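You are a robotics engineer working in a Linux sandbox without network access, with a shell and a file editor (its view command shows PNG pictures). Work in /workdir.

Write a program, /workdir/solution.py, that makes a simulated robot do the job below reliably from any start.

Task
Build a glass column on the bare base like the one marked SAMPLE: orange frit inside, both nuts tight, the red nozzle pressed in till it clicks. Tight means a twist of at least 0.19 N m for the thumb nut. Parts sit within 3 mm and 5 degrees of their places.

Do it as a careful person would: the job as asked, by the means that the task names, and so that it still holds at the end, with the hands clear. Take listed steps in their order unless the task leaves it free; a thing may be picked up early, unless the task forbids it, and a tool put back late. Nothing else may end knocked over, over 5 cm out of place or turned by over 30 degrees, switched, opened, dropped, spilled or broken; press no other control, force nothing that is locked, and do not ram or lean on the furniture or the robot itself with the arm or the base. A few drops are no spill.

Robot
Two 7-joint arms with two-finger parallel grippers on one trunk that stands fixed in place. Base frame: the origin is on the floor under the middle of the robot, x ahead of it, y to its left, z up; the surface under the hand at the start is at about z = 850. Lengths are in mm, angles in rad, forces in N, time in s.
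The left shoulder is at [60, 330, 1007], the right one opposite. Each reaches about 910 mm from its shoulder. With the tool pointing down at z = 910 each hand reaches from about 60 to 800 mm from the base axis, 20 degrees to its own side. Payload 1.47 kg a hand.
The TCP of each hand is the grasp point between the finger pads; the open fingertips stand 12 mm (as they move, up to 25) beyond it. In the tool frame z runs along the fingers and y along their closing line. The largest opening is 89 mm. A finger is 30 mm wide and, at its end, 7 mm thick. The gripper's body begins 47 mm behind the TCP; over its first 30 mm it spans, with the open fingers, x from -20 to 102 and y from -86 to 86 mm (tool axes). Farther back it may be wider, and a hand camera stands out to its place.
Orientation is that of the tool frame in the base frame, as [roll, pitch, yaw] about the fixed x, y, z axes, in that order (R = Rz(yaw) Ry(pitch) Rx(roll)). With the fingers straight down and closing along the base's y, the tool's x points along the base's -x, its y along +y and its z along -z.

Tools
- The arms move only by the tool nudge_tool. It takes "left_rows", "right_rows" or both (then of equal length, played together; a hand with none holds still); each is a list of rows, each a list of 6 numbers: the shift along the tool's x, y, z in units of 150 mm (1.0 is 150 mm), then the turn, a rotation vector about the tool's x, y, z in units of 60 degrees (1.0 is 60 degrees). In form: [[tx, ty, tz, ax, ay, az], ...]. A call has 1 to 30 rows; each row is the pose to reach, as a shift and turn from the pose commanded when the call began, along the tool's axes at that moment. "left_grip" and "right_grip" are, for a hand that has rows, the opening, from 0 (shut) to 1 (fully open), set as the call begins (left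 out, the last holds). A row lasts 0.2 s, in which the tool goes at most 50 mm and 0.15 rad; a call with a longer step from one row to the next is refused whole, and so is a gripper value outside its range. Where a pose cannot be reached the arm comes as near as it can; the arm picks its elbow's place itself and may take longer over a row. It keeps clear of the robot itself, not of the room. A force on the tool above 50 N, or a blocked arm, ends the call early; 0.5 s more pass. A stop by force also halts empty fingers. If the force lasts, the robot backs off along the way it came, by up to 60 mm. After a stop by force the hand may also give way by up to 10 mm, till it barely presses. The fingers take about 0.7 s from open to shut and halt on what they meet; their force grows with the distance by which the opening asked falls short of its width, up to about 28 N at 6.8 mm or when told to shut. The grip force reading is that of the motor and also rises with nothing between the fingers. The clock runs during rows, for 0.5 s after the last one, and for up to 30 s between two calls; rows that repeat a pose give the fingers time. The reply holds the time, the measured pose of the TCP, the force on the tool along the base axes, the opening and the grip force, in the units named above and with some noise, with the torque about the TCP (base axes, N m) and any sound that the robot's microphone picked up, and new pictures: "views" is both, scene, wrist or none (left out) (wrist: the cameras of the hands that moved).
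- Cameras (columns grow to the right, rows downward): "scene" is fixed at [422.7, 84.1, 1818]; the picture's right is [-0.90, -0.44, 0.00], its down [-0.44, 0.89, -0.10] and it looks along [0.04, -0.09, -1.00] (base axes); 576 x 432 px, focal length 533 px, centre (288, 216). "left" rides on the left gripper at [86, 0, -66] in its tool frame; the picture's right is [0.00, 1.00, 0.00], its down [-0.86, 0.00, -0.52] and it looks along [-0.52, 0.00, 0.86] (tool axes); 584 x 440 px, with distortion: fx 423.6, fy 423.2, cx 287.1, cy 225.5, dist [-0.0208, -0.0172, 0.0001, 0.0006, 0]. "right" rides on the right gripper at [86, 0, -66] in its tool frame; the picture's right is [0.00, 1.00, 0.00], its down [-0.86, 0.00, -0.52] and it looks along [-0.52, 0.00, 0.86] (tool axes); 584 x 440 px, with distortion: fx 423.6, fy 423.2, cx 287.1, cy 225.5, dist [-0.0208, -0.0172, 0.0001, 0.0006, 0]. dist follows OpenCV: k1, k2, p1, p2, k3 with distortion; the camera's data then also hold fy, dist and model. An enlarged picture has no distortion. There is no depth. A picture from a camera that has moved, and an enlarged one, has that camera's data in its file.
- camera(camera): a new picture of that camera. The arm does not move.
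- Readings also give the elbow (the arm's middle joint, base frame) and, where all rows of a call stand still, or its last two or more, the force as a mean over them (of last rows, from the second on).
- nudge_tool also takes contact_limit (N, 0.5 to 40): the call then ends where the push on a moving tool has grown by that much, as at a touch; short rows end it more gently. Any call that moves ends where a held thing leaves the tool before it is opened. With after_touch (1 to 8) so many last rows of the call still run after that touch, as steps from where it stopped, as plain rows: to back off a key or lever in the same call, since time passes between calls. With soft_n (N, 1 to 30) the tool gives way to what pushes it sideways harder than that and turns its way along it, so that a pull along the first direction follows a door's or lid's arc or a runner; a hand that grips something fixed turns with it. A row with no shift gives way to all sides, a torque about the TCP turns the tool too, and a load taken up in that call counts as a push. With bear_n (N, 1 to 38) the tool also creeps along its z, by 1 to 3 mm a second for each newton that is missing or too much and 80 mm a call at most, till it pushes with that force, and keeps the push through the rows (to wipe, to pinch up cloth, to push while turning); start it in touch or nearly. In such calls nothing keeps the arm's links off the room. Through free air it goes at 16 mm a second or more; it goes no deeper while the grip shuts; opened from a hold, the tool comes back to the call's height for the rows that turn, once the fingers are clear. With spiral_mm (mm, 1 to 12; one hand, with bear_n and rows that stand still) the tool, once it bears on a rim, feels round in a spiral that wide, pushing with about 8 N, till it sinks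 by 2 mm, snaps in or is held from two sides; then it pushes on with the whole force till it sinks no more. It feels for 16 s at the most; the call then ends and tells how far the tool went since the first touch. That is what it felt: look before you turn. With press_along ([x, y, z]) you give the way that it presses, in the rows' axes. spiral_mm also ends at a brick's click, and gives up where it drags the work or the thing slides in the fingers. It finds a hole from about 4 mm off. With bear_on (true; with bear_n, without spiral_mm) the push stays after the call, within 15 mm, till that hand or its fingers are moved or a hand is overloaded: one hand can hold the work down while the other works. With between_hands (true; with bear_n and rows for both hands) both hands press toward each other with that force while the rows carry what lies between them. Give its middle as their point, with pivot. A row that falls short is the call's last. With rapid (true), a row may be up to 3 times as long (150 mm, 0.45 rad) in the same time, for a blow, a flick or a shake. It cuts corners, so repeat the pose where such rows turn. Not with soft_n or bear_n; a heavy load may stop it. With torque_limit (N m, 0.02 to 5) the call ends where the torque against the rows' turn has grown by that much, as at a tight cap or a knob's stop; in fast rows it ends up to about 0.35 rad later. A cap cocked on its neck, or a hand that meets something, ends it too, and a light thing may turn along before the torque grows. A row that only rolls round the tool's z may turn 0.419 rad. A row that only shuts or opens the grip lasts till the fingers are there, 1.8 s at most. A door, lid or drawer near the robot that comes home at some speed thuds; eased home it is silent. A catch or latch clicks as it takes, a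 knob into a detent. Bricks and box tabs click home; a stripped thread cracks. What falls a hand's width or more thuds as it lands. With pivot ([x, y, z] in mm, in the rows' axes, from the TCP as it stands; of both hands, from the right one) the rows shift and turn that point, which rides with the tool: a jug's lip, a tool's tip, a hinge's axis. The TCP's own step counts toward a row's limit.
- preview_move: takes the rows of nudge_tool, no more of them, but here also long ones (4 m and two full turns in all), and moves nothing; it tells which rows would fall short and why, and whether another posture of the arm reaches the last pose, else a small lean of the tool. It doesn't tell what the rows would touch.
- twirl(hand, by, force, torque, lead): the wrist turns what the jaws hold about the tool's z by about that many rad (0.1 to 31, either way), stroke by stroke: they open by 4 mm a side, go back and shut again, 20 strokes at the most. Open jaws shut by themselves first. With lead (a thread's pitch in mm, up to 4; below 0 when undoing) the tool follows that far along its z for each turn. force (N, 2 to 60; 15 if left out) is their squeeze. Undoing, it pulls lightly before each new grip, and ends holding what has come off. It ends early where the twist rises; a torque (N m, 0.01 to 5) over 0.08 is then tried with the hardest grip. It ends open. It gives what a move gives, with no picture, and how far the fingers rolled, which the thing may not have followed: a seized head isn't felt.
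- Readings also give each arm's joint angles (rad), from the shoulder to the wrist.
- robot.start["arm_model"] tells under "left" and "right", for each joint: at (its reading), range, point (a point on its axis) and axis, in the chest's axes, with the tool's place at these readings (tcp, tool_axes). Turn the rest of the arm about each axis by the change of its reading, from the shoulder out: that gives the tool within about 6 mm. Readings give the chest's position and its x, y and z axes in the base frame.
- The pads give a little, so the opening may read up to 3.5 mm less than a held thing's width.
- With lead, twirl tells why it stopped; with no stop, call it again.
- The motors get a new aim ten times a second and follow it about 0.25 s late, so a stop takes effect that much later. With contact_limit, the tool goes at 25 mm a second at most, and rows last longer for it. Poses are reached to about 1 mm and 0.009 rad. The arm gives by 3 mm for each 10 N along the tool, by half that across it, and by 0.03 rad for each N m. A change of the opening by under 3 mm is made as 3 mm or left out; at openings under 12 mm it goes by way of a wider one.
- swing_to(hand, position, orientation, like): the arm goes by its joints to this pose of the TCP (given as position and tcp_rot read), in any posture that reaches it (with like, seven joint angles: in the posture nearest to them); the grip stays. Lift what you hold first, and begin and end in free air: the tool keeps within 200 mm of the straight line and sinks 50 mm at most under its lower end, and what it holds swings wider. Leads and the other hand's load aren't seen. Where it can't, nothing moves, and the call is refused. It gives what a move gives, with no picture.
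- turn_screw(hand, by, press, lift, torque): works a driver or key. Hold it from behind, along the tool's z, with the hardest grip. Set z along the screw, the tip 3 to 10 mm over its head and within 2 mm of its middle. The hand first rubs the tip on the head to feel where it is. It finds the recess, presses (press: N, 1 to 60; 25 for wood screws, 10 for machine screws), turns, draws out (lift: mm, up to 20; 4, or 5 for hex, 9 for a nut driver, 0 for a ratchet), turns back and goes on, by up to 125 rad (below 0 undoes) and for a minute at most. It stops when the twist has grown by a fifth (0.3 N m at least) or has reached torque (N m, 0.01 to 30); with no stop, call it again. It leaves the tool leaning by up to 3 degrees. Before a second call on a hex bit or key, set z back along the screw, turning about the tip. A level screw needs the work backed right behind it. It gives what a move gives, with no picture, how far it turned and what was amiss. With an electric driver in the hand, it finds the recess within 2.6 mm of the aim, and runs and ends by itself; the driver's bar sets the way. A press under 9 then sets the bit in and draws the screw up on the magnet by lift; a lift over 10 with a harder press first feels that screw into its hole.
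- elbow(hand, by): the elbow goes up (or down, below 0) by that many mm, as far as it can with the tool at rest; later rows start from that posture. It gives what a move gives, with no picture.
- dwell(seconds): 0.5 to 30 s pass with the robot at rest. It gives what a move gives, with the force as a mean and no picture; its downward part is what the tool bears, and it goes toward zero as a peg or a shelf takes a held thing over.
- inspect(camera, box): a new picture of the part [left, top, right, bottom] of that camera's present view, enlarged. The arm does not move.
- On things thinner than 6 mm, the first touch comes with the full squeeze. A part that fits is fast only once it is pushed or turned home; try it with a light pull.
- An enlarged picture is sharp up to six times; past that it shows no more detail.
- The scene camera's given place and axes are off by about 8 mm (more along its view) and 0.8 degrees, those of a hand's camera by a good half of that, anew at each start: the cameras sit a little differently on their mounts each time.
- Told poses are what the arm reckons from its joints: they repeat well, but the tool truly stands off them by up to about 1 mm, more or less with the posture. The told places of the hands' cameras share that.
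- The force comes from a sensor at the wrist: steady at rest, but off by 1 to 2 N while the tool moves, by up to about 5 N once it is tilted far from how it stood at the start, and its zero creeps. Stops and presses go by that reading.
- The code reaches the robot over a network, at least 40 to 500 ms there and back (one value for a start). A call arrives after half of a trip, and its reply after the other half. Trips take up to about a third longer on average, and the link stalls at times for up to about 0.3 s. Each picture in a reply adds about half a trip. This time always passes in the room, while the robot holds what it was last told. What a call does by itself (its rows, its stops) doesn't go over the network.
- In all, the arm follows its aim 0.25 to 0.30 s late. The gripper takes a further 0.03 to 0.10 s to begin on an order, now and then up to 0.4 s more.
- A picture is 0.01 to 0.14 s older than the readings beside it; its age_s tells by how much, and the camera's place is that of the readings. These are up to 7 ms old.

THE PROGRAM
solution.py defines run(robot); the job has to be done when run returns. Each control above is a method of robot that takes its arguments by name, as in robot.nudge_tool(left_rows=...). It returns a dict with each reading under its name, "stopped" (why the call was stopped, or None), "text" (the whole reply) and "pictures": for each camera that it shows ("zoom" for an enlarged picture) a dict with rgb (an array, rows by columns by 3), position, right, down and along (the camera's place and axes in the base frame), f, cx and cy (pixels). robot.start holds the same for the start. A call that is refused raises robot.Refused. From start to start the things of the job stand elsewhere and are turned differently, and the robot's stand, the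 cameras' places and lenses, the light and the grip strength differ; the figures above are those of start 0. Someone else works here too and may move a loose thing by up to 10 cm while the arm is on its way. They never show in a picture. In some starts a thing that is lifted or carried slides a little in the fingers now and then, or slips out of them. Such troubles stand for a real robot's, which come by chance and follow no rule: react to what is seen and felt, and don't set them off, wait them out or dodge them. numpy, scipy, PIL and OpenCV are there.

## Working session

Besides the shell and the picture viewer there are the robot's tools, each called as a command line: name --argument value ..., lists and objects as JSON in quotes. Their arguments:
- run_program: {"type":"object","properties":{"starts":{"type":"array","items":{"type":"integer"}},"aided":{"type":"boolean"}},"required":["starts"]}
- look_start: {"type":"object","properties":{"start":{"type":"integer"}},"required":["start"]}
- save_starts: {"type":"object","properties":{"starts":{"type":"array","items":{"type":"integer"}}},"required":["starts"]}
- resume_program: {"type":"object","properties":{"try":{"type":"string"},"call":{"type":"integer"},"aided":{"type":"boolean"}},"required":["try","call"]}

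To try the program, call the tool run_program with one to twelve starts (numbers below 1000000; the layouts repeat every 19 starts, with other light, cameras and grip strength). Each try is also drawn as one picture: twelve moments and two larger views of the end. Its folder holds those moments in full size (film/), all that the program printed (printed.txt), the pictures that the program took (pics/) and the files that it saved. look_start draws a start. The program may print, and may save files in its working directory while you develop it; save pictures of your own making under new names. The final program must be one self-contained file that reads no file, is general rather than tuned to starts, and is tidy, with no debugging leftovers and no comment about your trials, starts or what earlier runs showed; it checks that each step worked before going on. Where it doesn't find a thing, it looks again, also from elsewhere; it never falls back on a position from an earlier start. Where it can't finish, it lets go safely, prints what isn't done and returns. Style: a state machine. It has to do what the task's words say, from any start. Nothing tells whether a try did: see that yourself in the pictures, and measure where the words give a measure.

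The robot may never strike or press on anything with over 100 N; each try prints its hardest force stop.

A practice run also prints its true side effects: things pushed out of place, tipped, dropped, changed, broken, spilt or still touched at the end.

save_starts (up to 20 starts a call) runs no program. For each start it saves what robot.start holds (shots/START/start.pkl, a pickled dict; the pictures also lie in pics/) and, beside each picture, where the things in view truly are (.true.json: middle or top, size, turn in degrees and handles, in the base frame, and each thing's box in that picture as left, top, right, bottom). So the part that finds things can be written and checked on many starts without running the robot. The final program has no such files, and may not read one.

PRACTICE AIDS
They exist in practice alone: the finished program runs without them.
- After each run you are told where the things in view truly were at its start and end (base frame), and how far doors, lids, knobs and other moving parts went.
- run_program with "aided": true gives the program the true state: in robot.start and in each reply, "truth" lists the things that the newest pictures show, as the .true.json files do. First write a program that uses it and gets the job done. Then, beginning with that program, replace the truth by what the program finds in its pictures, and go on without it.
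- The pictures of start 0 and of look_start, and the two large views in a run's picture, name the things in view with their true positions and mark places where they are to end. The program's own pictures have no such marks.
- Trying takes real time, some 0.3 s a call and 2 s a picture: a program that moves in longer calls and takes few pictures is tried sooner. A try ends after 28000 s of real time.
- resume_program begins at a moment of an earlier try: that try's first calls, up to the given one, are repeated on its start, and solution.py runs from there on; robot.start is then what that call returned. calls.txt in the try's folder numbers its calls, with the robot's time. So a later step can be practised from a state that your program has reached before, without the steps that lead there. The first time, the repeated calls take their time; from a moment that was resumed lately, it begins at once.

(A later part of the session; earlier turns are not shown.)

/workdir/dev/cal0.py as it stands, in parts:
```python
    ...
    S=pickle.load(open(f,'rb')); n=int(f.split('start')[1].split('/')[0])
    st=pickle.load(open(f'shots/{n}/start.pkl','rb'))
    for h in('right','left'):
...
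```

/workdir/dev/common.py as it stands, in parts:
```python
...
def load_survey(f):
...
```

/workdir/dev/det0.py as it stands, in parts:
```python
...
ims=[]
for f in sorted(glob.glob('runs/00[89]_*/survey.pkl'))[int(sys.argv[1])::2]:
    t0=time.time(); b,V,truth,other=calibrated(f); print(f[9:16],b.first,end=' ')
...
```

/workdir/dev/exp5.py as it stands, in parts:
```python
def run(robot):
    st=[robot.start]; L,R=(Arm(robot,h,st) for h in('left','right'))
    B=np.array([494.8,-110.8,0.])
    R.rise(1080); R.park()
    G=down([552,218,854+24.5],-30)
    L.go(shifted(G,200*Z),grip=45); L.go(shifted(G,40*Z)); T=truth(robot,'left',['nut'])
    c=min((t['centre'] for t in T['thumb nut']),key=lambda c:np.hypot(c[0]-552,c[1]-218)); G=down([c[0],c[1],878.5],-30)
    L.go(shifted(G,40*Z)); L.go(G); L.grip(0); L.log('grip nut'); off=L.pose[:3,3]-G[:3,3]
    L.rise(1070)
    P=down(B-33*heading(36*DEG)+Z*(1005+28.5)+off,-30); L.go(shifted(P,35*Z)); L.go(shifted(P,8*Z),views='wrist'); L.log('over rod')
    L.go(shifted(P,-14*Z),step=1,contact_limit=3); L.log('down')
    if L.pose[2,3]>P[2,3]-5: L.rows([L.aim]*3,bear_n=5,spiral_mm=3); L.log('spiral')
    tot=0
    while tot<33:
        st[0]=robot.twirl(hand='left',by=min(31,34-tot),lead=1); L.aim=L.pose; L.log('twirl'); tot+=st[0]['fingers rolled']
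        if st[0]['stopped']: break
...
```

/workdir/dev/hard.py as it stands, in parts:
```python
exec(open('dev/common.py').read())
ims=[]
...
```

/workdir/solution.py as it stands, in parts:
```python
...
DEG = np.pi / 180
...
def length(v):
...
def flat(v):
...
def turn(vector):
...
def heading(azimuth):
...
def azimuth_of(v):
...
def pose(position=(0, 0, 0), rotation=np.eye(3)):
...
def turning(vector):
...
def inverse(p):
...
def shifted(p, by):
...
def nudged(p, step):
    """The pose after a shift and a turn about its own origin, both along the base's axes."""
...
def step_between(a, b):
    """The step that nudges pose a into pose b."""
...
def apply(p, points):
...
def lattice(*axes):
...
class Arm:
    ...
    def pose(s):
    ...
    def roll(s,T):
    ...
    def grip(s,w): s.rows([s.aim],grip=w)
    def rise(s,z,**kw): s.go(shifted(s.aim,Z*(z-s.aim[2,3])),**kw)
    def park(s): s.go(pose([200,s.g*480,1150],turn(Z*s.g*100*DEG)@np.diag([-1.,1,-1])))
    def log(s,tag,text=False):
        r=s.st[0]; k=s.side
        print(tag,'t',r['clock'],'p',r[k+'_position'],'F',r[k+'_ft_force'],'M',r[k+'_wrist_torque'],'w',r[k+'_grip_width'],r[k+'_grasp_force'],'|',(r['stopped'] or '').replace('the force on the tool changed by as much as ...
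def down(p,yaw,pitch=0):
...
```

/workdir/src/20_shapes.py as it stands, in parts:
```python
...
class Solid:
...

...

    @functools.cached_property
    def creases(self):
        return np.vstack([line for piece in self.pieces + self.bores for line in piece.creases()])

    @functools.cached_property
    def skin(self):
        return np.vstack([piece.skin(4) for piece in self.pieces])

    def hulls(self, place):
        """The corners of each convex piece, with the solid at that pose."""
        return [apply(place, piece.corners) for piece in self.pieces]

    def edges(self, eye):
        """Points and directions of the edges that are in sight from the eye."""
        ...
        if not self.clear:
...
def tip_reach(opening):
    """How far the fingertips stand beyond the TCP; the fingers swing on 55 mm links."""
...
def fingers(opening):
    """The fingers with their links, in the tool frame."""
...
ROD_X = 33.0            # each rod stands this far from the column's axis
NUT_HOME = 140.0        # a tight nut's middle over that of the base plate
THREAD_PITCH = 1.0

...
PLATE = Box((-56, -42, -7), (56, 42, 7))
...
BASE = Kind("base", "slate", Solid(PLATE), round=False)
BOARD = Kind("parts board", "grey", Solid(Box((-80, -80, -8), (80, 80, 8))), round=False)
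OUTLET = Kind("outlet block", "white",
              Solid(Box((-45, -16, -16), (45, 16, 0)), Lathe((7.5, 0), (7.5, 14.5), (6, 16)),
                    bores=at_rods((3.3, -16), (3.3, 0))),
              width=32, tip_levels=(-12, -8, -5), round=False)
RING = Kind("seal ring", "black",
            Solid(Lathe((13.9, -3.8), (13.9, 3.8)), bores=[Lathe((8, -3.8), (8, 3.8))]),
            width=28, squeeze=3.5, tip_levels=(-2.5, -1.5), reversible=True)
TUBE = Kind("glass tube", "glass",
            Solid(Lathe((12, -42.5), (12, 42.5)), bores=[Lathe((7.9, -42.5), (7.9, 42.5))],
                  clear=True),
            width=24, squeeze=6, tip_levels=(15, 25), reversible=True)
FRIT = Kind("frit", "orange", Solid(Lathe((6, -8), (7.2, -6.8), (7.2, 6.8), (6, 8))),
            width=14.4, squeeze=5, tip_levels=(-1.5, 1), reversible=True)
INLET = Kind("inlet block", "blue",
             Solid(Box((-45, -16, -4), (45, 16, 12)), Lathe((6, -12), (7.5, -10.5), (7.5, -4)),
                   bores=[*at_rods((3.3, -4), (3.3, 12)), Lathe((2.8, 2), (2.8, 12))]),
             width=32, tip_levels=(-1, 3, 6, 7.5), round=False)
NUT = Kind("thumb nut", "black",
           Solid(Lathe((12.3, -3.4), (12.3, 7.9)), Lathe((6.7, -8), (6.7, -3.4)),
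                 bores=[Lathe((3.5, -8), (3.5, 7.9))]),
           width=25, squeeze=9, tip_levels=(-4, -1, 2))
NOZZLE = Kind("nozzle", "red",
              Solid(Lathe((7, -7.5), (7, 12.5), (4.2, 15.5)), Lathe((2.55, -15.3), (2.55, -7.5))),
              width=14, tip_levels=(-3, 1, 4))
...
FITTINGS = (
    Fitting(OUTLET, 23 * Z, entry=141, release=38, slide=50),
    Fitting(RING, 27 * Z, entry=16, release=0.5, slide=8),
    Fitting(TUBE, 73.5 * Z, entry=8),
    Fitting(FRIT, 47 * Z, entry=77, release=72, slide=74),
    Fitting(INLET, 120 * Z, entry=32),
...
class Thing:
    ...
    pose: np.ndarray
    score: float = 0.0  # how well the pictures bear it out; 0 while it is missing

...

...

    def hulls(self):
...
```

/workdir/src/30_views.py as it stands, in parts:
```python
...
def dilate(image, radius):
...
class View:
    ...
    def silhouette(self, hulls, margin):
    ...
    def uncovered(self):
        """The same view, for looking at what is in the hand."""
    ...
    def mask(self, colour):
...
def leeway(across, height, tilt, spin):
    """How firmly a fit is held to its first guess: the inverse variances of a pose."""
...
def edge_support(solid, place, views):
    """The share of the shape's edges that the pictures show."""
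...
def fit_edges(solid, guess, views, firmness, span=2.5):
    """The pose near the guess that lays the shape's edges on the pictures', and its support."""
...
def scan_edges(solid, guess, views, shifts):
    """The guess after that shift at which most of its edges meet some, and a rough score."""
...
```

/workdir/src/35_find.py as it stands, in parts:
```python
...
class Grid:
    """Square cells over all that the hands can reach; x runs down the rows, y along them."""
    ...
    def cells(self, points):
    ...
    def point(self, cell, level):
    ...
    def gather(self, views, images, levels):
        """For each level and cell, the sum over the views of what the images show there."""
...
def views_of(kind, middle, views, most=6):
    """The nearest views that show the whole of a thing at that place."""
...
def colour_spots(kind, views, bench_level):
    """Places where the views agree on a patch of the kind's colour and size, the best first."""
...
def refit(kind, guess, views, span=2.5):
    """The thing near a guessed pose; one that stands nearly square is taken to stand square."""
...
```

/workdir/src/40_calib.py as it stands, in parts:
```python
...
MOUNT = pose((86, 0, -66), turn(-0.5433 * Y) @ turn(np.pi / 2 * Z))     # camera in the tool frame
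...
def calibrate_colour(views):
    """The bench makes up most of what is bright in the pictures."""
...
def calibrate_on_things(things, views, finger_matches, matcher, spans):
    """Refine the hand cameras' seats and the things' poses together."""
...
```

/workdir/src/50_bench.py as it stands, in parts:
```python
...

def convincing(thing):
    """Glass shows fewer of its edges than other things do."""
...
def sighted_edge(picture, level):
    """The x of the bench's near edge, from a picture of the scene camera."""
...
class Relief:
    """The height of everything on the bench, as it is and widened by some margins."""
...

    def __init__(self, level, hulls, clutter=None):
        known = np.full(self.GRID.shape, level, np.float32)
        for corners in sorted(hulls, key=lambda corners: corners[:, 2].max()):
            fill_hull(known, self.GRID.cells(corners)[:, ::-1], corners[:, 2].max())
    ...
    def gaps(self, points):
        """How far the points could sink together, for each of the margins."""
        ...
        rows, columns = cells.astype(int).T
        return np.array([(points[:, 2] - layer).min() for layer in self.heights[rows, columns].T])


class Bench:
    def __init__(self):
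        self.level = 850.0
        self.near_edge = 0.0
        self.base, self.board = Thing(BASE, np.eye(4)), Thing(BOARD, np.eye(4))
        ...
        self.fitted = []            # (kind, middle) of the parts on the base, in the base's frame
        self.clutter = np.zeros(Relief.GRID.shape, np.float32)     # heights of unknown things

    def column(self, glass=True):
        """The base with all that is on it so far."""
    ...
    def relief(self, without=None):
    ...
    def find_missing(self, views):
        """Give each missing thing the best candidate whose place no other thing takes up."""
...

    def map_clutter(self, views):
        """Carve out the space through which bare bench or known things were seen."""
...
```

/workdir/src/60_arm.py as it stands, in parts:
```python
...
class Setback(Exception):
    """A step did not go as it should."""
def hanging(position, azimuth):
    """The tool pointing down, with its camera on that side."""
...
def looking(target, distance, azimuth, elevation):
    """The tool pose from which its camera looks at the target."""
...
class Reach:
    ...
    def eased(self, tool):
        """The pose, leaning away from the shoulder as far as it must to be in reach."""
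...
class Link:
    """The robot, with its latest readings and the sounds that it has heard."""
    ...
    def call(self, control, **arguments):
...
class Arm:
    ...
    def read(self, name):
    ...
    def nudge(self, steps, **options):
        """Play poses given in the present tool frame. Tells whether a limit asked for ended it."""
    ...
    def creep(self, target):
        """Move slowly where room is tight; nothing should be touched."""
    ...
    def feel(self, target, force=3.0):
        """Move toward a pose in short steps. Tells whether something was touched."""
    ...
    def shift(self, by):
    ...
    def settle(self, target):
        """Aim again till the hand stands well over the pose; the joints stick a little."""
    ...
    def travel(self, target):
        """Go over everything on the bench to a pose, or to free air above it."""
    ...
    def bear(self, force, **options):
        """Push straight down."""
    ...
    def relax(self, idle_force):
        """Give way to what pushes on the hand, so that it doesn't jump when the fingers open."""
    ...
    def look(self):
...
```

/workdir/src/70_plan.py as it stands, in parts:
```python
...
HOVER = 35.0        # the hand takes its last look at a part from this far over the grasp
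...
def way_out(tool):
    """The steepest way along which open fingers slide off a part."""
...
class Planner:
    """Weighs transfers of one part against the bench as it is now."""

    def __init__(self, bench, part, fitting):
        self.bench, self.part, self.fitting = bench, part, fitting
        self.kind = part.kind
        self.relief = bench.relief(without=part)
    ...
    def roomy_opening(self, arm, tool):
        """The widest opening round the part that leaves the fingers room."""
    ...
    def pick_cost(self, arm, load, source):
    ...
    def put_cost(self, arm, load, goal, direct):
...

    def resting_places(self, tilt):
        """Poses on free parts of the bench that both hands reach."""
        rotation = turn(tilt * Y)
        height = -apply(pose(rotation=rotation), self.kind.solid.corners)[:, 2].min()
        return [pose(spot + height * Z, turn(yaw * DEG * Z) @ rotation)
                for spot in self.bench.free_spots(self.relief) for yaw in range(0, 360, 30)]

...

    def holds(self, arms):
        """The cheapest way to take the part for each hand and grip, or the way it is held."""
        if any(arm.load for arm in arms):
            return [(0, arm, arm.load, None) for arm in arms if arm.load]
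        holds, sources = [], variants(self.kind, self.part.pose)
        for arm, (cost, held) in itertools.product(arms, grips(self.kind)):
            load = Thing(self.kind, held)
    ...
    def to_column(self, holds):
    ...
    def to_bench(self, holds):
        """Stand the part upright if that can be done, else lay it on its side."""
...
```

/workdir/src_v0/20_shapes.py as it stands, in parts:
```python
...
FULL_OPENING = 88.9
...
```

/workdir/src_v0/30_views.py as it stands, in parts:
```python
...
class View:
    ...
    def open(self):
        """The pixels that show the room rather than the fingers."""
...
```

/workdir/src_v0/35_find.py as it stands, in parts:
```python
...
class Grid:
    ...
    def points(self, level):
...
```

```bash
cd /workdir && python3 - <<'EOF'
p='/workdir/src/50_bench.py'; s=open(p).read()
s=s.replace('''    def __init__(self, level, hulls, clutter=None):
        known''','''    def __init__(self, level, hulls, clutter=None):
        self.ceiling = level + 175      # higher than a finished column
        known''')
s=s.replace('''for layer in self.heights[rows, columns].T])

''','''for layer in self.heights[rows, columns].T])

    def lift(self, points):
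        """How far the points must rise to be in free air."""
        return max(0, self.ceiling - points[:, 2].min(), 15 - self.gaps(points)[-1])

''')
s=s.replace('''        self.clutter = np.zeros(Relief.GRID.shape, np.float32)     # heights of unknown things
''','''        self.clutter = np.full(Relief.GRID.shape, TALLEST, np.float32)     # of unknown things
        self.skyline = self.relief()

    def seat(self, fitting):
        """The pose in which a part is to rest, straight under the place where it enters."""
        entrance = apply(self.base.pose, fitting.seat + fitting.entry * Z)
        return pose(entrance - fitting.entry * Z, turn(azimuth_of(self.base.pose[:3, 0]) * Z))
''')
s=s.replace('''def convincing(thing):''','''TALLEST = 240.0     # what is not known about a place is taken to be this high


def convincing(thing):''')
s=s[:s.index("    def map_clutter")]+'''    def sight_base(self, views):
        """Refine the base's pose; it counts as missing unless the last view shows it."""
        solid, base = self.column(glass=False), self.base
        guess = pose(flat(base.middle) + (self.level + PLATE.half[2]) * Z,
                     turn(azimuth_of(base.pose[:3, 0]) * Z))
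        shifts = lattice(*[np.arange(-7.5, 7.6, 1.25)] * 2, [0])
        guess, _ = max((scan_edges(solid, guess @ turning(yaw * DEG * Z), views, shifts)
                        for yaw in (0, -3, 3)), key=lambda scan: scan[1])
        base.pose, _ = fit_edges(solid, guess, views, leeway(5, 1.5, 0.003, 0.1))
        base.score = edge_support(solid, base.pose, views[-1:])
        base.score *= convincing(base)

    def take_stock(self, views):
        """Find everything anew."""
        for thing in (self.base, self.board, *self.loose):
            thing.score = 0.0
        self.find_missing(views)
        if self.base.score:
            near = views_of(BASE, self.base.middle, views)
            self.sight_base(near[::-1])
            self.base.pose = max((self.base.pose, self.base.pose @ turning(np.pi * Z)),
                                 key=lambda place: edge_support(self.column(), place, near))

    def map_clutter(self, views):
        """Carve out the space through which bare bench or known things were seen."""
        grid, heights = Grid(5.0), np.arange(10, TALLEST + 1, 10)
        bare = grid.gather(views, [view.mask("bench") for view in views], [self.level])[0]
        top = bare > 0.7 * grid.gather(views, [view.clear for view in views], [self.level])[0] + 0.1
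        rows, columns = np.nonzero(ndimage.binary_opening(top, iterations=4))
        corner = grid.point((rows.min(initial=999), columns.min(initial=999)), self.level)
        empty = []
        for view in views:
            edges = np.hypot(*[length(slope) for slope in view.slopes]) > 5
            other = ndimage.binary_opening(~view.mask("bench") & view.clear) | edges
            other &= ~view.silhouette(self.hulls(self.loose), 5)
            empty.append(dilate(np.uint8(other), 4) == 0)
        free = grid.gather(views, empty, self.level + heights)
        seen = grid.gather(views, [view.clear for view in views], self.level + heights)
        stacked = np.logical_and.accumulate(free <= 0.3 * seen + 0.1).sum(0)
        near_row, end_column = grid.cells(corner).astype(int) + 3
        stacked[:near_row] = stacked[:, :end_column] = 0       # off the bench there is only floor
        self.clutter = np.kron(10 * stacked * (stacked > 1), np.ones((5, 5))).astype(np.float32)
        self.skyline = self.relief()
'''
open(p,'w').write(s)

p='/workdir/src/70_plan.py'; s=open(p).read()
s=s.replace('''    def __init__(self, bench, part, fitting):
        self.bench, self.part, self.fitting = bench, part, fitting
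''','''    def __init__(self, bench, arms, part, fitting):
        self.bench, self.arms, self.part, self.fitting = bench, arms, part, fitting
''')
s=s.replace('''    def resting_places(self, tilt):
        """Poses on free parts of the bench that both hands reach."""
''','''    @functools.cached_property
    def free_spots(self):
        """The roomiest places on the bench that both hands reach."""
        level = self.bench.level
        room = cv2.distanceTransform(np.uint8(self.relief.heights[..., 1] < level + 1), cv2.DIST_L2, 5)
        spots = lattice(self.bench.near_edge + np.arange(60, 300, 15), np.arange(-240, 241, 15), [level])
        farthest = np.max([length(flat(spots - arm.reach.shoulder)) for arm in self.arms], axis=0)
        worth = (np.minimum(room[tuple(Relief.GRID.cells(spots).astype(int).T)], 70)
                 - 0.5 * np.maximum(farthest - 620, 0))
        return spots[np.argsort(-worth)[:3]]

    def resting_places(self, tilt):
''').replace("self.bench.free_spots(self.relief)","self.free_spots")
s=s.replace("def holds(self, arms):","def holds(self):").replace("for arm in arms","for arm in self.arms").replace("product(arms,","product(self.arms,")
open(p,'w').write(s)

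p='/workdir/src/40_calib.py'; s=open(p).read()
s+='''

def calibrate(bench, views_by_hand, openings):
    """Calibrate the hand cameras on their fingers, then on colour patches, then on edges."""
    finger_matches = list(map(calibrate_on_fingers, views_by_hand, openings))
    for views in views_by_hand:
        calibrate_colour(views)
    views = sum(views_by_hand, [])
    patches = [Thing(kind, pose(spot)) for kind, count in ((FRIT, 1), (NOZZLE, 1), (NUT, 3), (INLET, 1))
               for spot in colour_spots(kind, views, bench.level)[:count]]
    calibrate_on_things(patches, views, finger_matches, match_middle, (8, 5, 3, 2))
    bench.take_stock(views)
    things = [thing for thing in (bench.base, bench.board, *bench.loose)
              if thing.score and thing.kind is not TUBE]
    calibrate_on_things(things, views, finger_matches, match_shape, (2, 1, 0.7, 0.5))
    feet = [np.vstack(thing.hulls())[:, 2].min() for thing in things]
    bench.level = float(np.median([foot for foot in feet if abs(foot - bench.level) < 8] + [bench.level]))
'''
open(p,'w').write(s)
EOF
cat > src/80_job.py <<'EOF'


# ---------------------------------------------------------------------------
# The job.
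# ---------------------------------------------------------------------------

# Where each hand looks in a survey: so far behind the bench's edge and out to its own side,
# toward that azimuth and down at that elevation.
SURVEY = ((170, 80, 0, 58), (160, 260, 55, 60), (140, 400, 75, 66), (150, 260, 115, 68),
          (280, 240, 180, 86), (280, 30, 205, 88), (130, 110, 240, 74), (170, 120, 290, 58))
MOST_ATTEMPTS = 8       # at any one step


class State(enum.Enum):
    """Each state is carried out by the method of ColumnBuilder that bears its name."""
    SURVEY = enum.auto()
    PLAN = enum.auto()
    SEARCH = enum.auto()
    PICK = enum.auto()
    SET_DOWN = enum.auto()
    INSERT = enum.auto()
    CHECK = enum.auto()
    SCREW = enum.auto()
    TIGHTEN = enum.auto()
    RECOVER = enum.auto()
    FINISH = enum.auto()
    DONE = enum.auto()


class ColumnBuilder:
    def __init__(self, robot):
        self.link, self.bench = Link(robot), Bench()
        self.arms = [Arm(self.link, side, self.bench) for side in ("left", "right")]
        self.arm = self.arms[0]     # the one at work; the other is parked
        self.part = self.planner = self.transfer = None
        self.calibrated = self.nuts_tight = self.clicked = False
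        self.attempts = 0

    def run(self):
        state = State.SURVEY
        while state is not State.DONE:
            state = self.step(state)

    def step(self, state):
        try:
            return getattr(self, state.name.lower())()
        except Setback as setback:
            print(f"{state.name}: {setback}")
            self.attempts += 1
            return State.RECOVER if self.attempts < MOST_ATTEMPTS else State.FINISH

    # ----- What the states share -----

    @property
    def fitting(self):
        return FITTINGS[len(self.bench.fitted)]

    def use(self, arm):
        for other in self.arms:
            if other is not arm:
                other.park()
        self.arm = arm
        return arm

    def look_over_bench(self, arm):
        """Pictures of the arm's half of the bench, from other places at each new attempt."""
        self.use(arm)
        views = []
        for ahead, aside, azimuth, elevation in SURVEY:
            target = np.array([self.bench.near_edge + ahead, arm.sign * aside, self.bench.level])
            target += min(self.attempts, 2) * 20 * heading(2.4 * self.attempts)
            arm.travel(looking(target, 410 if elevation > 80 else 430,
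                               arm.sign * azimuth * DEG, elevation * DEG))
            views.append(arm.look())
        return views

    def easiest(self, choices):
        """Of several lists of tool poses, the arm and the list that strain the least."""
        def cost(choice):
            arm, tools = choice
            rolling = abs(arm.reach.roll(tools[0]) - arm.reach.roll(arm.pose))
            return sum(map(arm.reach.strain, tools)) + 0.5 * rolling + 6 * (arm is not self.arm)

        arm, tools = min(itertools.product(self.arms, choices), key=cost)
        if cost((arm, tools)) == np.inf:
            raise Setback("the column is out of reach")
        return self.use(arm), tools

    def look_at_column(self, level):
        """Two pictures of that level of the column, from the side where no rod is in the way."""
        target = apply(self.bench.base.pose, level * Z)
        across = azimuth_of(self.bench.base.pose[:3, 1])
        distance = (self.bench.skyline.ceiling + 85 - target[2]) / np.sin(56 * DEG)
        arm, tools = self.easiest(
            [[looking(target, max(distance, 210), across + (side + skew + aside) * DEG, 56 * DEG)
              for aside in (-20, 20)] for side in (0, 180) for skew in (0, -25, 25)])
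        views = []
        for tool in tools:
            arm.travel(tool)
            if arm.opening < 70:
                arm.grip(FULL_OPENING)
            views.append(arm.look())
        self.sight_base(views)
        return views

    def sight_base(self, views):
        self.bench.sight_base(views)
        if not self.bench.base.score:
            raise Setback("the base is not where it was")

    def sight_part(self, views):
        """Refine the pose of the part that is to be picked up."""
        part = self.part
        guess, _ = scan_edges(part.kind.solid, part.pose, views, lattice(*[np.arange(-4, 4.1)] * 2, [0]))
        part.pose = refit(part.kind, guess, views).pose
        part.score = edge_support(part.kind.solid, part.pose, views[-1:])
        if not convincing(part):
            part.score = 0.0
            raise Setback(f"the {part.kind.name} is not where it was")

    def sight_load(self, view):
        """Measure how the part sits in the fingers."""
        arm, kind = self.arm, self.arm.load.kind
        arm.load = fit_in_hand(arm.load, view)
        squeezed = kind is RING or arm.opening > kind.width - kind.squeeze + 1.5
        if not squeezed or (kind is RING and not convincing(arm.load)):
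            arm.load = None
            raise Setback(f"the {kind.name} is not in the fingers")

    def let_go(self):
        arm = self.arm
        self.part.pose = arm.pose @ arm.load.pose
        arm.load = None
        arm.grip(self.planner.roomy_opening(arm, arm.pose))
        arm.creep(arm.reach.eased(shifted(arm.pose, HOVER * Z)))
        arm.rise()

    def over_seat(self, height):
        """The tool pose that holds the part so high over its seat."""
        part = shifted(self.bench.seat(self.fitting), height * Z) @ self.transfer.goal
        return part @ inverse(self.arm.load.pose)

    def height_over_seat(self):
        return self.arm.pose[2, 3] - self.over_seat(0)[2, 3]

    def press_till_click(self, idle_force):
        """Push down in small steps and give way sideways, so that the nozzle goes in straight."""
        arm = self.arm
        for _ in range(25):
            push = arm.force - idle_force
            if self.heard_click() or push[2] > 26 or self.height_over_seat() < -2.5:
                break
            arm.shift(GIVE[0] * flat(push) - 0.9 * Z)
        self.clicked |= self.heard_click()

    def heard_click(self):
        return "snap" in self.link.heard or "click" in self.link.heard

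    def reach_round_nut(self, middle, tip_level):
        """Set open fingers round a nut on the column, rolled back to leave room for turning."""
        position = middle + (tip_level + tip_reach(NUT.width)) * Z
        arm, _ = self.easiest([[hanging(position, azimuth * DEG)] for azimuth in range(-90, 91, 45)])
        tool = hanging(position, azimuth_of(position - arm.reach.shoulder) + 1.3)
        arm.travel(tool)
        arm.grip(NUT.width + 11)
        arm.creep(tool)
        arm.settle(tool)
        return arm

    # ----- The states -----

    def survey(self):
        for arm in self.arms:
            arm.park()
            arm.grip(FULL_OPENING)
        picture = self.link.robot.camera(camera="scene")["pictures"]["scene"]
        self.bench.near_edge = sighted_edge(picture, self.bench.level)
        views_by_hand = [self.look_over_bench(arm) for arm in self.arms]
        calibrate(self.bench, views_by_hand, [arm.opening for arm in self.arms])
        self.calibrated = True
        self.bench.take_stock(sum(views_by_hand, []))
        self.bench.map_clutter(sum(views_by_hand, []))
        return State.PLAN

    def search(self):
        """Look the whole bench over again, since something has been moved or has fallen."""
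        views = [view for arm in self.arms for view in self.look_over_bench(arm)]
        self.bench.take_stock(views)
        self.bench.map_clutter(views)
        if self.missing():
            raise Setback(f"the {self.missing().name} is nowhere to be seen")
        return State.PLAN

    def missing(self):
        """The kind of thing that the next step needs and whose place is not known."""
        kind = self.fitting.kind
        at_hand = (any(arm.load for arm in self.arms)
                   or any(part.kind is kind and part.score for part in self.bench.loose))
        return BASE if not self.bench.base.score else None if at_hand else kind

    def plan(self):
        bench = self.bench
        if len(bench.fitted) == len(FITTINGS) or self.attempts >= MOST_ATTEMPTS:
            return State.FINISH
        if self.missing():
            return State.SEARCH
        if self.fitting.kind is NOZZLE and not self.nuts_tight:
            return State.TIGHTEN
        holding = any(arm.load for arm in self.arms)
        if not holding:
            self.part = max((part for part in bench.loose if part.kind is self.fitting.kind),
                            key=lambda part: (part.score > 0, part.tilt))
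        self.planner = Planner(bench, self.arms, self.part, self.fitting)
        bench.skyline = self.planner.relief
        holds = self.planner.holds()
        self.transfer = self.planner.to_column(holds) or self.planner.to_bench(holds)
        if not self.transfer:
            self.part.score = 0.0
            raise Setback(f"there is no safe way to move the {self.part.kind.name}")
        if not holding:
            return State.PICK
        if self.transfer.direct:
            self.transfer.goal = inverse(bench.seat(self.fitting)) @ self.transfer.goal
            return State.INSERT
        return State.SET_DOWN

    def pick(self):
        arm, part, kind = self.use(self.transfer.arm), self.part, self.part.kind
        part.pose = self.transfer.source

        def over_part(height):
            tool = part.pose @ inverse(self.transfer.load.pose)
            return shifted(tool, height * way_out(tool))

        arm.travel(over_part(HOVER))
        arm.grip(self.planner.roomy_opening(arm, over_part(0)))
        views = [arm.look()]
        self.sight_part(views)
        arm.creep(over_part(HOVER))
        self.sight_part(views + [arm.look()])
        arm.settle(over_part(kind.solid.corners[:, 2].max() - kind.tip_levels[0] + 4))
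        arm.feel(over_part(0))
        if arm.pose[2, 3] > over_part(2.5)[2, 3]:
            raise Setback(f"the fingers met something beside the {kind.name}")
        arm.grip(kind.width - kind.squeeze)
        middle = apply(inverse(arm.pose), part.middle) * (X + Z)
        arm.load, part.score = Thing(kind, pose(middle, self.transfer.load.pose[:3, :3])), 0.0
        arm.creep(shifted(arm.pose, HOVER * Z))
        self.sight_load(arm.look())
        return State.PLAN

    def set_down(self):
        """Put the part on a free spot, from which it can be taken in a better way."""
        arm = self.use(self.transfer.arm)
        arm.travel(self.transfer.goal @ inverse(arm.load.pose))
        self.sight_load(arm.look())
        tool = self.transfer.goal @ inverse(arm.load.pose)
        arm.creep(shifted(tool, 8 * Z))
        arm.feel(shifted(tool, -3 * Z))
        self.let_go()
        self.part.score = 1.0
        self.attempts += 1
        self.sight_part([arm.look()])
        return State.PLAN

    def insert(self):
        arm, fitting = self.use(self.transfer.arm), self.fitting
        views = []
        for side in (-1, 1):
            tool = self.over_seat(fitting.entry + 15)
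            arm.travel(shifted(tool, 45 * side * tool[:3, 1]))
            views.append(arm.look())
        self.sight_load(views[-1])
        self.sight_base(views)
        arm.travel(self.over_seat(fitting.entry + 8))
        arm.creep(self.over_seat(fitting.entry + 8))
        views.insert(0, arm.look())
        self.sight_load(views[0])
        self.sight_base(views)
        arm.settle(self.over_seat(fitting.entry + 3))
        idle_force, self.link.heard = arm.force, ""
        arm.feel(self.over_seat(fitting.entry - 5))
        if self.height_over_seat() > fitting.entry - 2.5:
            arm.bear(6, spiral_mm=3)
        deepest = fitting.release if fitting.release else -2.5
        if self.height_over_seat() > deepest + 1:
            arm.feel(shifted(arm.pose, (deepest - self.height_over_seat()) * Z), force=4)
        if fitting.kind is NOZZLE:
            self.press_till_click(idle_force)
        elif self.height_over_seat() > fitting.slide + 1:
            arm.bear(6, spiral_mm=2)
        if self.height_over_seat() > fitting.slide + 1:
            raise Setback(f"the {fitting.kind.name} does not go onto its seat")
        arm.relax(idle_force)
        self.let_go()
        return State.CHECK

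    def check(self):
        """See whether the part sits in its place."""
        bench, fitting, part = self.bench, self.fitting, self.part
        views = self.look_at_column(fitting.seat[2])
        seen = fit_on_column(fitting, bench.base.pose, views)
        part.pose = seen.pose
        off = apply(inverse(bench.base.pose), seen.middle) - fitting.seat
        if not convincing(seen):
            raise Setback(f"the {part.kind.name} is not on the column")
        if part.kind is NUT and length(flat(off)) < 3 and off[2] < 2.5:
            if fitting.seat[2] + off[2] > NUT_HOME + 1.8:
                return State.SCREW
            bench.fitted.append((NUT, flat(fitting.seat) + NUT_HOME * Z))
        elif length(off) < 2.5 and seen.tilt < 5 * DEG and (self.clicked or part.kind is not NOZZLE):
            bench.fitted.append((part.kind, fitting.seat))
        else:
            part.score = seen.score
            raise Setback(f"the {part.kind.name} does not sit right")
        bench.loose.remove(part)
        self.attempts = 0
        return State.PLAN

    def screw(self):
        """Run a nut down, but not quite: one nut alone would tip the block under it."""
        height = apply(inverse(self.bench.base.pose), self.part.middle)[2]
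        slack = min(height, self.fitting.seat[2]) - NUT_HOME
        left = 2 * np.pi * (slack - 0.5) / THREAD_PITCH
        middle = self.part.middle
        self.attempts += 1
        for _ in range(4):
            arm = self.reach_round_nut(middle, -3)
            self.link.call("twirl", hand=arm.side, by=float(min(left, 17)), lead=THREAD_PITCH)
            rolled = self.link.reply["fingers rolled"]
            left, middle = left - rolled, middle - THREAD_PITCH * rolled / (2 * np.pi) * Z
            if left < 0.5 or self.link.reply["stopped"]:
                break
        arm.rise()
        return State.CHECK

    def tighten(self):
        """Turn the nuts in turns until both resist. Pressing down keeps the base from spinning."""
        resisted = 0
        for stroke in range(24):
            if stroke % 6 == 5:
                self.look_at_column(NUT_HOME)
            middle = apply(self.bench.base.pose, (-1) ** stroke * ROD_X * X + NUT_HOME * Z)
            arm = self.reach_round_nut(middle, -1)
            idle_force, idle_twist = arm.force, arm.read("wrist_torque")[2]
            arm.grip(0)
            arm.bear(8)
            twist = arm.read("wrist_torque")[2] - idle_twist
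            stopped = arm.nudge([turning(0.07 * row * Z) for row in range(1, 31)], bear_n=8,
                                torque_limit=float(max(TIGHT_TWIST - twist, 0.12)))
            resisted = resisted + 1 if stopped and "torque" in self.link.reply["stopped"] else 0
            arm.relax(idle_force)
            arm.grip(NUT.width + 11)
            arm.rise()
            if resisted == 4:
                break
        else:
            raise Setback("the thumb nuts do not get tight")
        self.look_at_column(NUT_HOME)
        self.nuts_tight, self.attempts = True, 0
        return State.PLAN

    def recover(self):
        """Get into free air and see whether the part is still held."""
        self.arm.rise()
        if self.arm.load:
            self.sight_load(self.arm.look())
        return State.PLAN if self.calibrated else State.SURVEY

    def finish(self):
        for arm in self.arms:
            arm.park()
        left = [fitting.kind.name for fitting in FITTINGS[len(self.bench.fitted):]]
        print(f"Not fitted: {', '.join(left)}." if left else "The column is built.")
        return State.DONE


def run(robot):
    ColumnBuilder(robot).run()
EOF
cat > src/45_near.py <<'EOF'


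# ---------------------------------------------------------------------------
# Looking at a part in the fingers and on the column.
# ---------------------------------------------------------------------------

def fit_in_hand(load, view):
    """A held thing's pose in the tool frame. It can only slide and turn between the pads."""
    tool, solid, views = view.told @ inverse(MOUNT), load.kind.solid, [view.uncovered()]
    axes = np.kron(np.eye(2), tool[:3, :3])
    firmness = axes @ np.diag(1 / np.array([1.0, 0.3, 1.0, 0.003, 0.03, 0.003]) ** 2) @ axes.T
    slides = lattice(np.arange(-12, 12.1), [0], np.arange(-12, 12.1)) @ tool[:3, :3].T
    scans = [scan_edges(solid, nudged(tool @ load.pose, np.r_[0, 0, 0, pitch * DEG * tool[:3, 1]]),
                        views, slides) for pitch in range(-24, 25, 6)]
    place, score = fit_edges(solid, tool @ load.pose, views, firmness, 1.5)
    stake = score + 0.04
    for guess, _ in sorted(scans, key=lambda scan: -scan[1])[:3]:
        slid = fit_edges(solid, guess, views, firmness, 1.5)
        if slid[1] > stake:
            place, score = slid
            stake = score
    return Thing(load.kind, inverse(tool) @ place, score)


def fit_on_column(fitting, base, views):
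    """The part at its seat, or wherever it has stuck on the way down to it."""
    kind = fitting.kind
    seat = base @ pose(fitting.seat)
    heights = lattice([0], [0], np.arange(-6 if kind is NUT else 0, fitting.entry + 1))
    stuck, _ = scan_edges(kind.solid, seat, views, heights)
    seated, stuck = refit(kind, seat, views, 1.5), refit(kind, stuck, views, 1.5)
    return stuck if stuck.score > seated.score + 0.03 else seated
EOF
sed -i 's/^THREAD_PITCH = 1.0/THREAD_PITCH = 1.0\nTIGHT_TWIST = 0.3       # N m, safely over the 0.19 that makes a thumb nut tight/' src/20_shapes.py
cat > dev/hooks.py <<'EOF'


# ===== DEV HOOKS =====
import pickle as _pk, time as _time, traceback as _tb
np.set_printoptions(precision=1, suppress=True, linewidth=200)
_NAMES={'column base':BASE,'outlet block':OUTLET,'seal ring':RING,'column tube':TUBE,'frit':FRIT,'inlet block':INLET,'thumb nut':NUT,'inlet nozzle':NOZZLE,'column parts board':BOARD}
class _Dev:
    n=0; replies=[]; truth=None; clock=0; snaps={}; lines=[]; job=None; echo=False
def _log(*a):
    s=f'{_Dev.n:3d} {_Dev.clock:5.0f} '+' '.join(map(str,a)); _Dev.lines.append(s)
    if _Dev.echo: _print(s)
_print=print
def print(*a):
    _print(f'[{_Dev.n}]',*a) if not _Dev.echo else None; _log('!!',*a)
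class _Rec:
    def __init__(s,r): s.r=r; s.start=r.start; s.Refused=r.Refused; s.keep(r.start,'start',{})
    def keep(s,rep,name,kw):
        d={k:v for k,v in rep.items() if k!='pictures'}; d['pictures']={c:{k:v for k,v in p.items() if k!='rgb'} for c,p in (rep.get('pictures') or {}).items()}
        _Dev.replies.append((_Dev.n,name,kw,d)); _Dev.clock=rep.get('clock',_Dev.clock)
        if rep.get('pictures'): _Dev.truth=rep.get('truth')
    def __getattr__(s,name):
        def f(**kw):
            _Dev.n+=1
            rep=getattr(s.r,name)(**kw); s.keep(rep,name,kw)
            h=kw.get('hand') or ('left' if 'left_rows' in kw else 'right')
            o={k:(round(v,2) if isinstance(v,float) else v) for k,v in kw.items() if not k.endswith('_rows') and k not in('press_along','hand')}
            ex={a[:30]:b for a,b in rep.items() if not a.startswith(('left_','right_','chest','clock','text','pictures','truth','stopped','right joints','left joints','taken'))}
            if h+'_position' in rep: _log('   .',name[:5],h[0],len(kw.get(h+'_rows',[])),o or '','p',rep[h+'_position'],'F',rep[h+'_ft_force'],'Mz',rep[h+'_wrist_torque'][2],'w',rep[h+'_grip_width'],rep[h+'_grasp_force'],(rep['stopped'] or '').split(';')[0][10:],ex or '')
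            return rep
        return f
def _err(kind,mid):
    c=[np.array(t['centre'],float)-(70*Z if kind is BASE else 0) for t in _Dev.truth or [] if _NAMES.get(t['name']) is kind]
    if not c: return ''
    i=int(np.argmin([length(x-mid) for x in c])); t=[t for t in _Dev.truth if _NAMES.get(t['name']) is kind][i]
    return f"err {mid-c[i]} ttilt {t.get('tilt')}"
def _wrap(cls,name,after):
    f=getattr(cls,name)
    def g(self,*a,**k):
        r=f(self,*a,**k); after(self,r,*a); return r
    setattr(cls,name,g)
def _th(t): return f'{t.kind.name} {t.middle} tilt {t.tilt/DEG:.1f} s {t.score:.2f}'
_wrap(Bench,'sight_base',lambda b,r,v:_log(' base',len(v),_th(b.base),f'yaw {azimuth_of(b.base.pose[:3,0])/DEG:.1f}',_err(BASE,b.base.middle)))
_wrap(Bench,'map_clutter',lambda b,r,v:_log(' stock level',round(b.level,1),'edge',b.near_edge,'|',' | '.join(_th(t) for t in [b.base,b.board]+b.loose)))
_sp=ColumnBuilder.sight_part
def _sight_part(j,v):
    try: _sp(j,v)
    finally: _log(' part',_th(j.part),f'raw {edge_support(j.part.kind.solid,j.part.pose,v[-1:]):.2f}',_err(j.part.kind,j.part.middle))
ColumnBuilder.sight_part=_sight_part
_fih=fit_in_hand
def fit_in_hand(load,view,*a):
    r=_fih(load,view,*a); d=step_between(load.pose,r.pose); _log(' hand',r.kind.name,r.middle,'moved',d[:3],f'pitch {d[4]/DEG:.1f} s {r.score:.2f}',_err(r.kind,apply(view.told@inverse(MOUNT),r.middle))); return r
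_foc=fit_on_column
def fit_on_column(f,base,views):
    r=_foc(f,base,views); _log(' check',_th(r),'off',apply(inverse(base),r.middle)-f.seat,_err(r.kind,r.middle)); return r
class _P(_pk.Pickler):
    def persistent_id(s,o):
        if isinstance(o,Kind): return 'K'+o.name
        if isinstance(o,Fitting): return 'F%d'%FITTINGS.index(o)
        if isinstance(o,Link): return 'L'
        if isinstance(o,(Relief,Planner,View)): return 'N'
        if isinstance(o,type) and globals().get(o.__name__) is o: return 'C'+o.__name__
class _U(_pk.Unpickler):
    def persistent_load(s,i): return {'K':lambda:[k for k in _NAMES.values() if k.name==i[1:]][0],'F':lambda:FITTINGS[int(i[1:])],'L':lambda:s.link,'N':lambda:None,'C':lambda:globals()[i[1:]]}[i[0]]()
def _snap(j,state):
    import io,zlib; b=io.BytesIO(); _P(b).dump((state.name,j.__dict__)); _Dev.snaps.setdefault(_Dev.n,zlib.compress(b.getvalue(),1))
def _restore(robot,blob):
    import io,zlib; j=ColumnBuilder.__new__(ColumnBuilder); u=_U(io.BytesIO(zlib.decompress(blob))); u.link=Link(robot); name,d=u.load(); j.__dict__.update(d)
    j.bench.skyline=j.bench.relief()
    if j.part and len(j.bench.fitted)<8: j.planner=Planner(j.bench,j.arms,j.part,j.fitting)
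    return j,State[name]
_step=ColumnBuilder.step
def _stepper(j,state):
    _snap(j,state); _log(state.name,len(j.bench.fitted)); r=_step(j,state)
    if state is State.PLAN and r in(State.PICK,State.INSERT,State.SET_DOWN):
        t=j.transfer; u=t.load.pose[:3,2]; _log(' plan',t.arm.side,t.load.kind.name,'direct' if t.direct else f'relay {t.goal[:3,3]} {t.goal[2,2]:.0f}',f'pitch {np.arctan2(u[0],-u[2])/DEG:.0f}',t.load.middle)
    return r
ColumnBuilder.step=_stepper
_RESUME=None
def run(robot):
    t0=_time.time(); _Dev.n=_RESUME[0] if _RESUME else 0; _Dev.replies=[]; _Dev.snaps={}; _Dev.lines=[]
    robot=_Rec(robot)
    try:
        j,state=_restore(robot,_RESUME[1]) if _RESUME else (ColumnBuilder(robot),State.SURVEY); _Dev.job=j
        while state is not State.DONE: state=j.step(state)
    except Exception: print(_tb.format_exc()[-900:])
    finally:
        if not _Dev.echo:
            _pk.dump((_Dev.replies,_Dev.snaps),open('rec.pkl','wb')); open('log.txt','w').write('\n'.join(_Dev.lines)+'\n')
            _print('real',round(_time.time()-t0),'cpu',round(_time.process_time()))
EOF
cat > dev/build.py <<'EOF'
"""build.py [final | RUN CALL]"""
import glob,sys,pickle
s=''.join(open(f).read() for f in sorted(glob.glob('/workdir/src/*.py')))
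if sys.argv[1:]!=['final']:
    s+=open('/workdir/dev/hooks.py').read()
    if len(sys.argv)>2:
        sn=pickle.load(open(f'/workdir/runs/{sys.argv[1]}/rec.pkl','rb'))[1]; s+=f'_RESUME=({sys.argv[2]},{sn[int(sys.argv[2])]!r})\n'
open('/workdir/solution.py','w').write(s); compile(s,'s','exec')
EOF
cat > dev/plan0.py <<'EOF'
exec(open('dev/common.py').read())
class FakeRobot:
    def __init__(s,st): s.start=st
for f in sorted(glob.glob('runs/00[89]_*/survey.pkl'))[int(sys.argv[1])::2]:
    cams,V,truth,other=load_survey(f); n=int(f.split('start')[1].split('/')[0])
    j=ColumnBuilder(FakeRobot(pickle.load(open(f'shots/{n}/start.pkl','rb')))); b=j.bench; b.near_edge=sighted_edge(V[-1].pic,850); V=V[:-1]
    calibrate(b,[[v for v in V if v.side==h] for h in('left','right')],[88.8,88.8]); b.take_stock(V); b.map_clutter(V)
    print('==',n,'level',round(b.level,1),b.base.middle,round(b.base.score,2))
    for fit in FITTINGS:
        t0=time.time(); part=max((p for p in b.loose if p.kind is fit.kind),key=lambda p:p.tilt); P=Planner(b,j.arms,part,fit); H=P.holds(); t=P.to_column(H) or P.to_bench(H)
        if t:
            u=t.load.pose[:3,2]; print(f'  {fit.kind.name:12s} tilt {part.tilt/DEG:3.0f}',t.arm.side,t.direct,f'pitch {np.arctan2(u[0],-u[2])/DEG:.0f}',t.load.middle.round(1),f'pick {P.pick_cost(t.arm,t.load,t.source):.1f} put {P.put_cost(t.arm,t.load,t.goal,t.direct):.1f} open {P.roomy_opening(t.arm,t.source@inverse(t.load.pose))-fit.kind.width:.0f} {P.roomy_opening(t.arm,shifted(t.goal@inverse(t.load.pose),fit.release*Z))-fit.kind.width:.0f} {time.time()-t0:.1f}s')
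        else: print('  ',fit.kind.name,'NONE',H[0][0])
        b.loose.remove(part); b.fitted.append((fit.kind,fit.seat if fit.kind is not NUT else flat(fit.seat)+140*Z))
EOF
(python3 dev/plan0.py 0 > v/p0.txt 2>&1 & python3 dev/plan0.py 1 > v/p1.txt 2>&1; wait); cat v/p0.txt v/p1.txt
```

```text
== 0 level 849.9 [ 553.64 -140.94  856.77] 0.57
  outlet block tilt   0 left True pitch 60 [-5.5 -0.  17. ] pick 2.4 put 7.4 open 14 14 0.1s
  seal ring    tilt   0 left True pitch 60 [-13.8   0.   21.9] pick 17.1 put 53.5 open 14 4 1.3s
  glass tube   tilt   0 right True pitch 0 [-0.   0.  39.9] pick 0.0 put 0.3 open 14 14 0.9s
  frit         tilt   0 right True pitch 20 [-11.7   0.   24.6] pick 14.5 put 1.4 open 14 14 0.8s
  inlet block  tilt   0 right True pitch 0 [-0.   0.  23.6] pick 15.9 put 0.0 open 14 14 0.1s
  thumb nut    tilt  89 left True pitch 90 [-11.    0.   19.9] pick 24.8 put 3.1 open 4 14 0.6s
  thumb nut    tilt   0 left True pitch 40 [-12.    0.   22.2] pick 3.7 put 1.6 open 14 14 0.6s
  nozzle       tilt   0 right True pitch 20 [-12.5   0.   26.9] pick 4.2 put 1.2 open 14 7 0.7s
== 13 level 850.3 [ 603.31 -223.82  856.48] 0.42
  outlet block tilt   0 right True pitch 60 [-11.6   0.   20.5] pick 4.9 put 7.1 open 14 14 0.2s
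  seal ring    tilt   0 right True pitch 60 [-13.8   0.   21.9] pick 2.7 put 54.3 open 14 4 1.1s
  glass tube   tilt   0 right True pitch 0 [-0.   0.  39.9] pick 0.2 put 1.6 open 14 14 0.8s
  frit         tilt  90 left True pitch 90 [-13.5   0.   20. ] pick 19.4 put 5.0 open 14 10 0.6s
  inlet block  tilt   0 right True pitch 0 [-0.   0.  23.6] pick 0.5 put 0.9 open 14 14 0.1s
  thumb nut    tilt   0 right True pitch 0 [-0.   0.  20.9] pick 14.3 put 0.8 open 14 14 0.8s
  thumb nut    tilt   0 right True pitch 0 [-0.   0.  20.9] pick 14.6 put 0.5 open 14 14 0.9s
  nozzle       tilt   0 right True pitch 20 [-13.6   0.   29.7] pick 0.6 put 1.0 open 14 14 0.6s
== 16 level 850.9 [ 439.76 -148.95  856.69] 0.61
  outlet block tilt   0 right True pitch 0 [ 0.  -0.  16.6] pick 80.5 put 4.2 open 14 14 0.1s
  seal ring    tilt  63 right True pitch 75 [-13.5   0.   20.7] pick 15.2 put 55.7 open 14 14 0.6s
  glass tube   tilt   0 right True pitch 0 [-0.   0.  39.9] pick 0.0 put 0.1 open 14 14 0.8s
  frit         tilt   0 right True pitch 0 [-0.   0.  23.5] pick 0.4 put 0.1 open 14 14 0.7s
  inlet block  tilt   0 right True pitch 0 [-0.   0.  23.6] pick 2.8 put 0.1 open 14 14 0.1s
  thumb nut    tilt   0 right True pitch 0 [-0.   0.  20.9] pick 0.9 put 0.5 open 14 14 1.0s
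  thumb nut    tilt   0 right True pitch 0 [-0.   0.  20.9] pick 0.7 put 0.5 open 14 14 0.8s
  nozzle       tilt   0 right True pitch 20 [-13.6   0.   29.7] pick 11.2 put 1.0 open 14 14 1.1s
== 2 level 850.0 [ 560.08 -380.92  857.09] 0.7
  outlet block tilt   0 right True pitch 0 [ 0.  -0.  16.6] pick 29.3 put 6.5 open 14 14 0.1s
  seal ring    tilt   0 right True pitch 75 [-14.5   0.   21. ] pick 5.2 put 15.7 open 4 14 0.8s
  glass tube   tilt   0 right True pitch 20 [-17.3   0.   40. ] pick 1.1 put 2.0 open 14 14 0.3s
  frit         tilt   0 right True pitch 0 [-0.   0.  23.5] pick 18.5 put 0.9 open 14 10 0.4s
  inlet block  tilt   0 right True pitch 20 [-11.8   0.   24.6] pick 16.2 put 1.3 open 14 14 0.1s
   thumb nut NONE inf
  thumb nut    tilt   0 right True pitch 20 [-10.8   0.   22.2] pick 16.8 put 1.1 open 14 14 0.7s
  nozzle       tilt   0 right True pitch 40 [-12.6   0.   23.1] pick 3.6 put 1.6 open 14 14 0.7s
== 12 level 849.9 [ 436.96 -174.49  856.6 ] 0.65
  outlet block tilt   0 right True pitch 0 [ 0.  -0.  16.6] pick 24.6 put 4.4 open 14 14 0.0s
  seal ring    tilt   0 left True pitch 60 [-13.8   0.   21.9] pick 15.8 put 55.8 open 14 4 0.9s
  glass tube   tilt   0 right True pitch 0 [-0.   0.  39.9] pick 0.0 put 0.3 open 14 14 0.5s
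  frit         tilt   0 left True pitch 20 [-11.7   0.   24.6] pick 13.0 put 1.4 open 14 14 0.6s
  inlet block  tilt   0 right True pitch 0 [-0.   0.  23.6] pick 19.7 put 0.3 open 14 14 0.1s
  thumb nut    tilt   0 left True pitch 20 [-12.9   0.   27.8] pick 3.4 put 0.9 open 14 14 0.7s
  thumb nut    tilt   0 right True pitch 0 [-0.   0.  20.9] pick 3.4 put 0.5 open 14 14 0.7s
   nozzle NONE inf
== 10 level 850.0 [506.28 -73.9  857.47] 0.41
  outlet block tilt   0 right True pitch 0 [ 0.  -0.  16.6] pick 99.5 put 4.1 open 14 14 0.1s
  seal ring    tilt   0 left True pitch 75 [-13.5   0.   20.7] pick 11.9 put 7.8 open 14 14 1.4s
  glass tube   tilt   0 right True pitch 0 [-0.   0.  39.9] pick 0.0 put 0.0 open 14 14 0.9s
  frit         tilt   0 right True pitch 20 [-11.7   0.   24.6] pick 17.1 put 1.4 open 4 14 1.1s
  inlet block  tilt  40 left True pitch 0 [-0.   0.  30.6] pick 22.1 put 1.5 open 4 14 0.1s
  thumb nut    tilt   0 right True pitch 0 [-0.   0.  20.9] pick 14.9 put 0.5 open 14 14 1.3s
  thumb nut    tilt   0 right True pitch -20 [10.8  0.  22.2] pick 15.4 put 1.1 open 14 14 1.1s
  nozzle       tilt   0 right True pitch 40 [-12.6   0.   23.1] pick 15.5 put 1.5 open 14 14 1.1s
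== 15 level 850.0 [ 610.01 -125.12  856.33] 0.68
  outlet block tilt   0 right True pitch 0 [ 0.  -0.  16.6] pick 56.5 put 5.0 open 14 14 0.1s
  seal ring    tilt   0 left True pitch 75 [-13.5   0.   20.7] pick 19.3 put 7.4 open 14 14 0.9s
  glass tube   tilt   0 right True pitch 0 [-0.   0.  39.9] pick 0.0 put 1.6 open 14 14 0.8s
  frit         tilt   0 right True pitch 20 [-11.7   0.   24.6] pick 14.0 put 1.4 open 14 10 0.7s
  inlet block  tilt   0 left True pitch 40 [-13.9   0.   24.2] pick 21.3 put 2.1 open 14 14 0.1s
  thumb nut    tilt   0 right True pitch 20 [-10.8   0.   22.2] pick 15.9 put 1.1 open 14 14 0.5s
  thumb nut    tilt   0 right True pitch 60 [-12.5   0.   21.3] pick 4.3 put 2.1 open 14 14 0.9s
  nozzle       tilt   0 left True pitch 40 [-15.2   0.   26.1] pick 3.1 put 1.6 open 14 14 1.0s
== 18 level 849.5 [ 393.43 -441.4   856.03] 0.51
  outlet block tilt   0 right True pitch 0 [ 0.   0.  19.6] pick 11.5 put 55.8 open 14 14 0.1s
  seal ring    tilt   0 right True pitch 60 [-13.8   0.   21.9] pick 16.8 put 53.6 open 14 4 0.9s
  glass tube   tilt   0 right True pitch 0 [-0.   0.  39.9] pick 0.0 put 5.4 open 14 14 1.1s
  frit         tilt   0 right True pitch 20 [-12.5   0.   26.9] pick 12.1 put 1.4 open 14 10 0.8s
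  inlet block  tilt   0 right True pitch 0 [-0.   0.  30.6] pick 14.2 put 28.2 open 14 14 0.1s
  thumb nut    tilt  42 right True pitch -40 [12.   0.  22.2] pick 13.1 put 1.7 open 14 14 0.7s
  thumb nut    tilt   0 right True pitch 0 [-0.   0.  23.9] pick 0.7 put 0.6 open 14 14 0.7s
  nozzle       tilt   0 right True pitch 20 [-13.6   0.   29.7] pick 0.9 put 1.0 open 14 14 1.0s
== 8 level 848.5 [ 422.84 -223.92  855.72] 0.49
  outlet block tilt   0 right True pitch 0 [ 0.  -0.  16.6] pick 22.0 put 4.3 open 14 14 0.1s
  seal ring    tilt   0 left True pitch 60 [-13.8   0.   21.9] pick 17.0 put 53.6 open 14 4 0.8s
  glass tube   tilt   0 right True pitch 0 [-0.   0.  39.9] pick 0.0 put 0.2 open 14 14 0.5s
  frit         tilt   0 left True pitch 40 [-15.2   0.   26.1] pick 17.2 put 1.7 open 14 14 0.5s
  inlet block  tilt   0 right True pitch 20 [-11.8   0.   24.6] pick 1.2 put 0.7 open 14 14 0.1s
  thumb nut    tilt   0 right True pitch 0 [-0.   0.  20.9] pick 14.3 put 0.5 open 14 14 0.6s
  thumb nut    tilt   0 right True pitch 20 [-10.8   0.   22.2] pick 19.5 put 1.1 open 14 14 0.5s
  nozzle       tilt   0 left True pitch 40 [-12.6   0.   23.1] pick 16.0 put 1.5 open 14 14 0.7s
```

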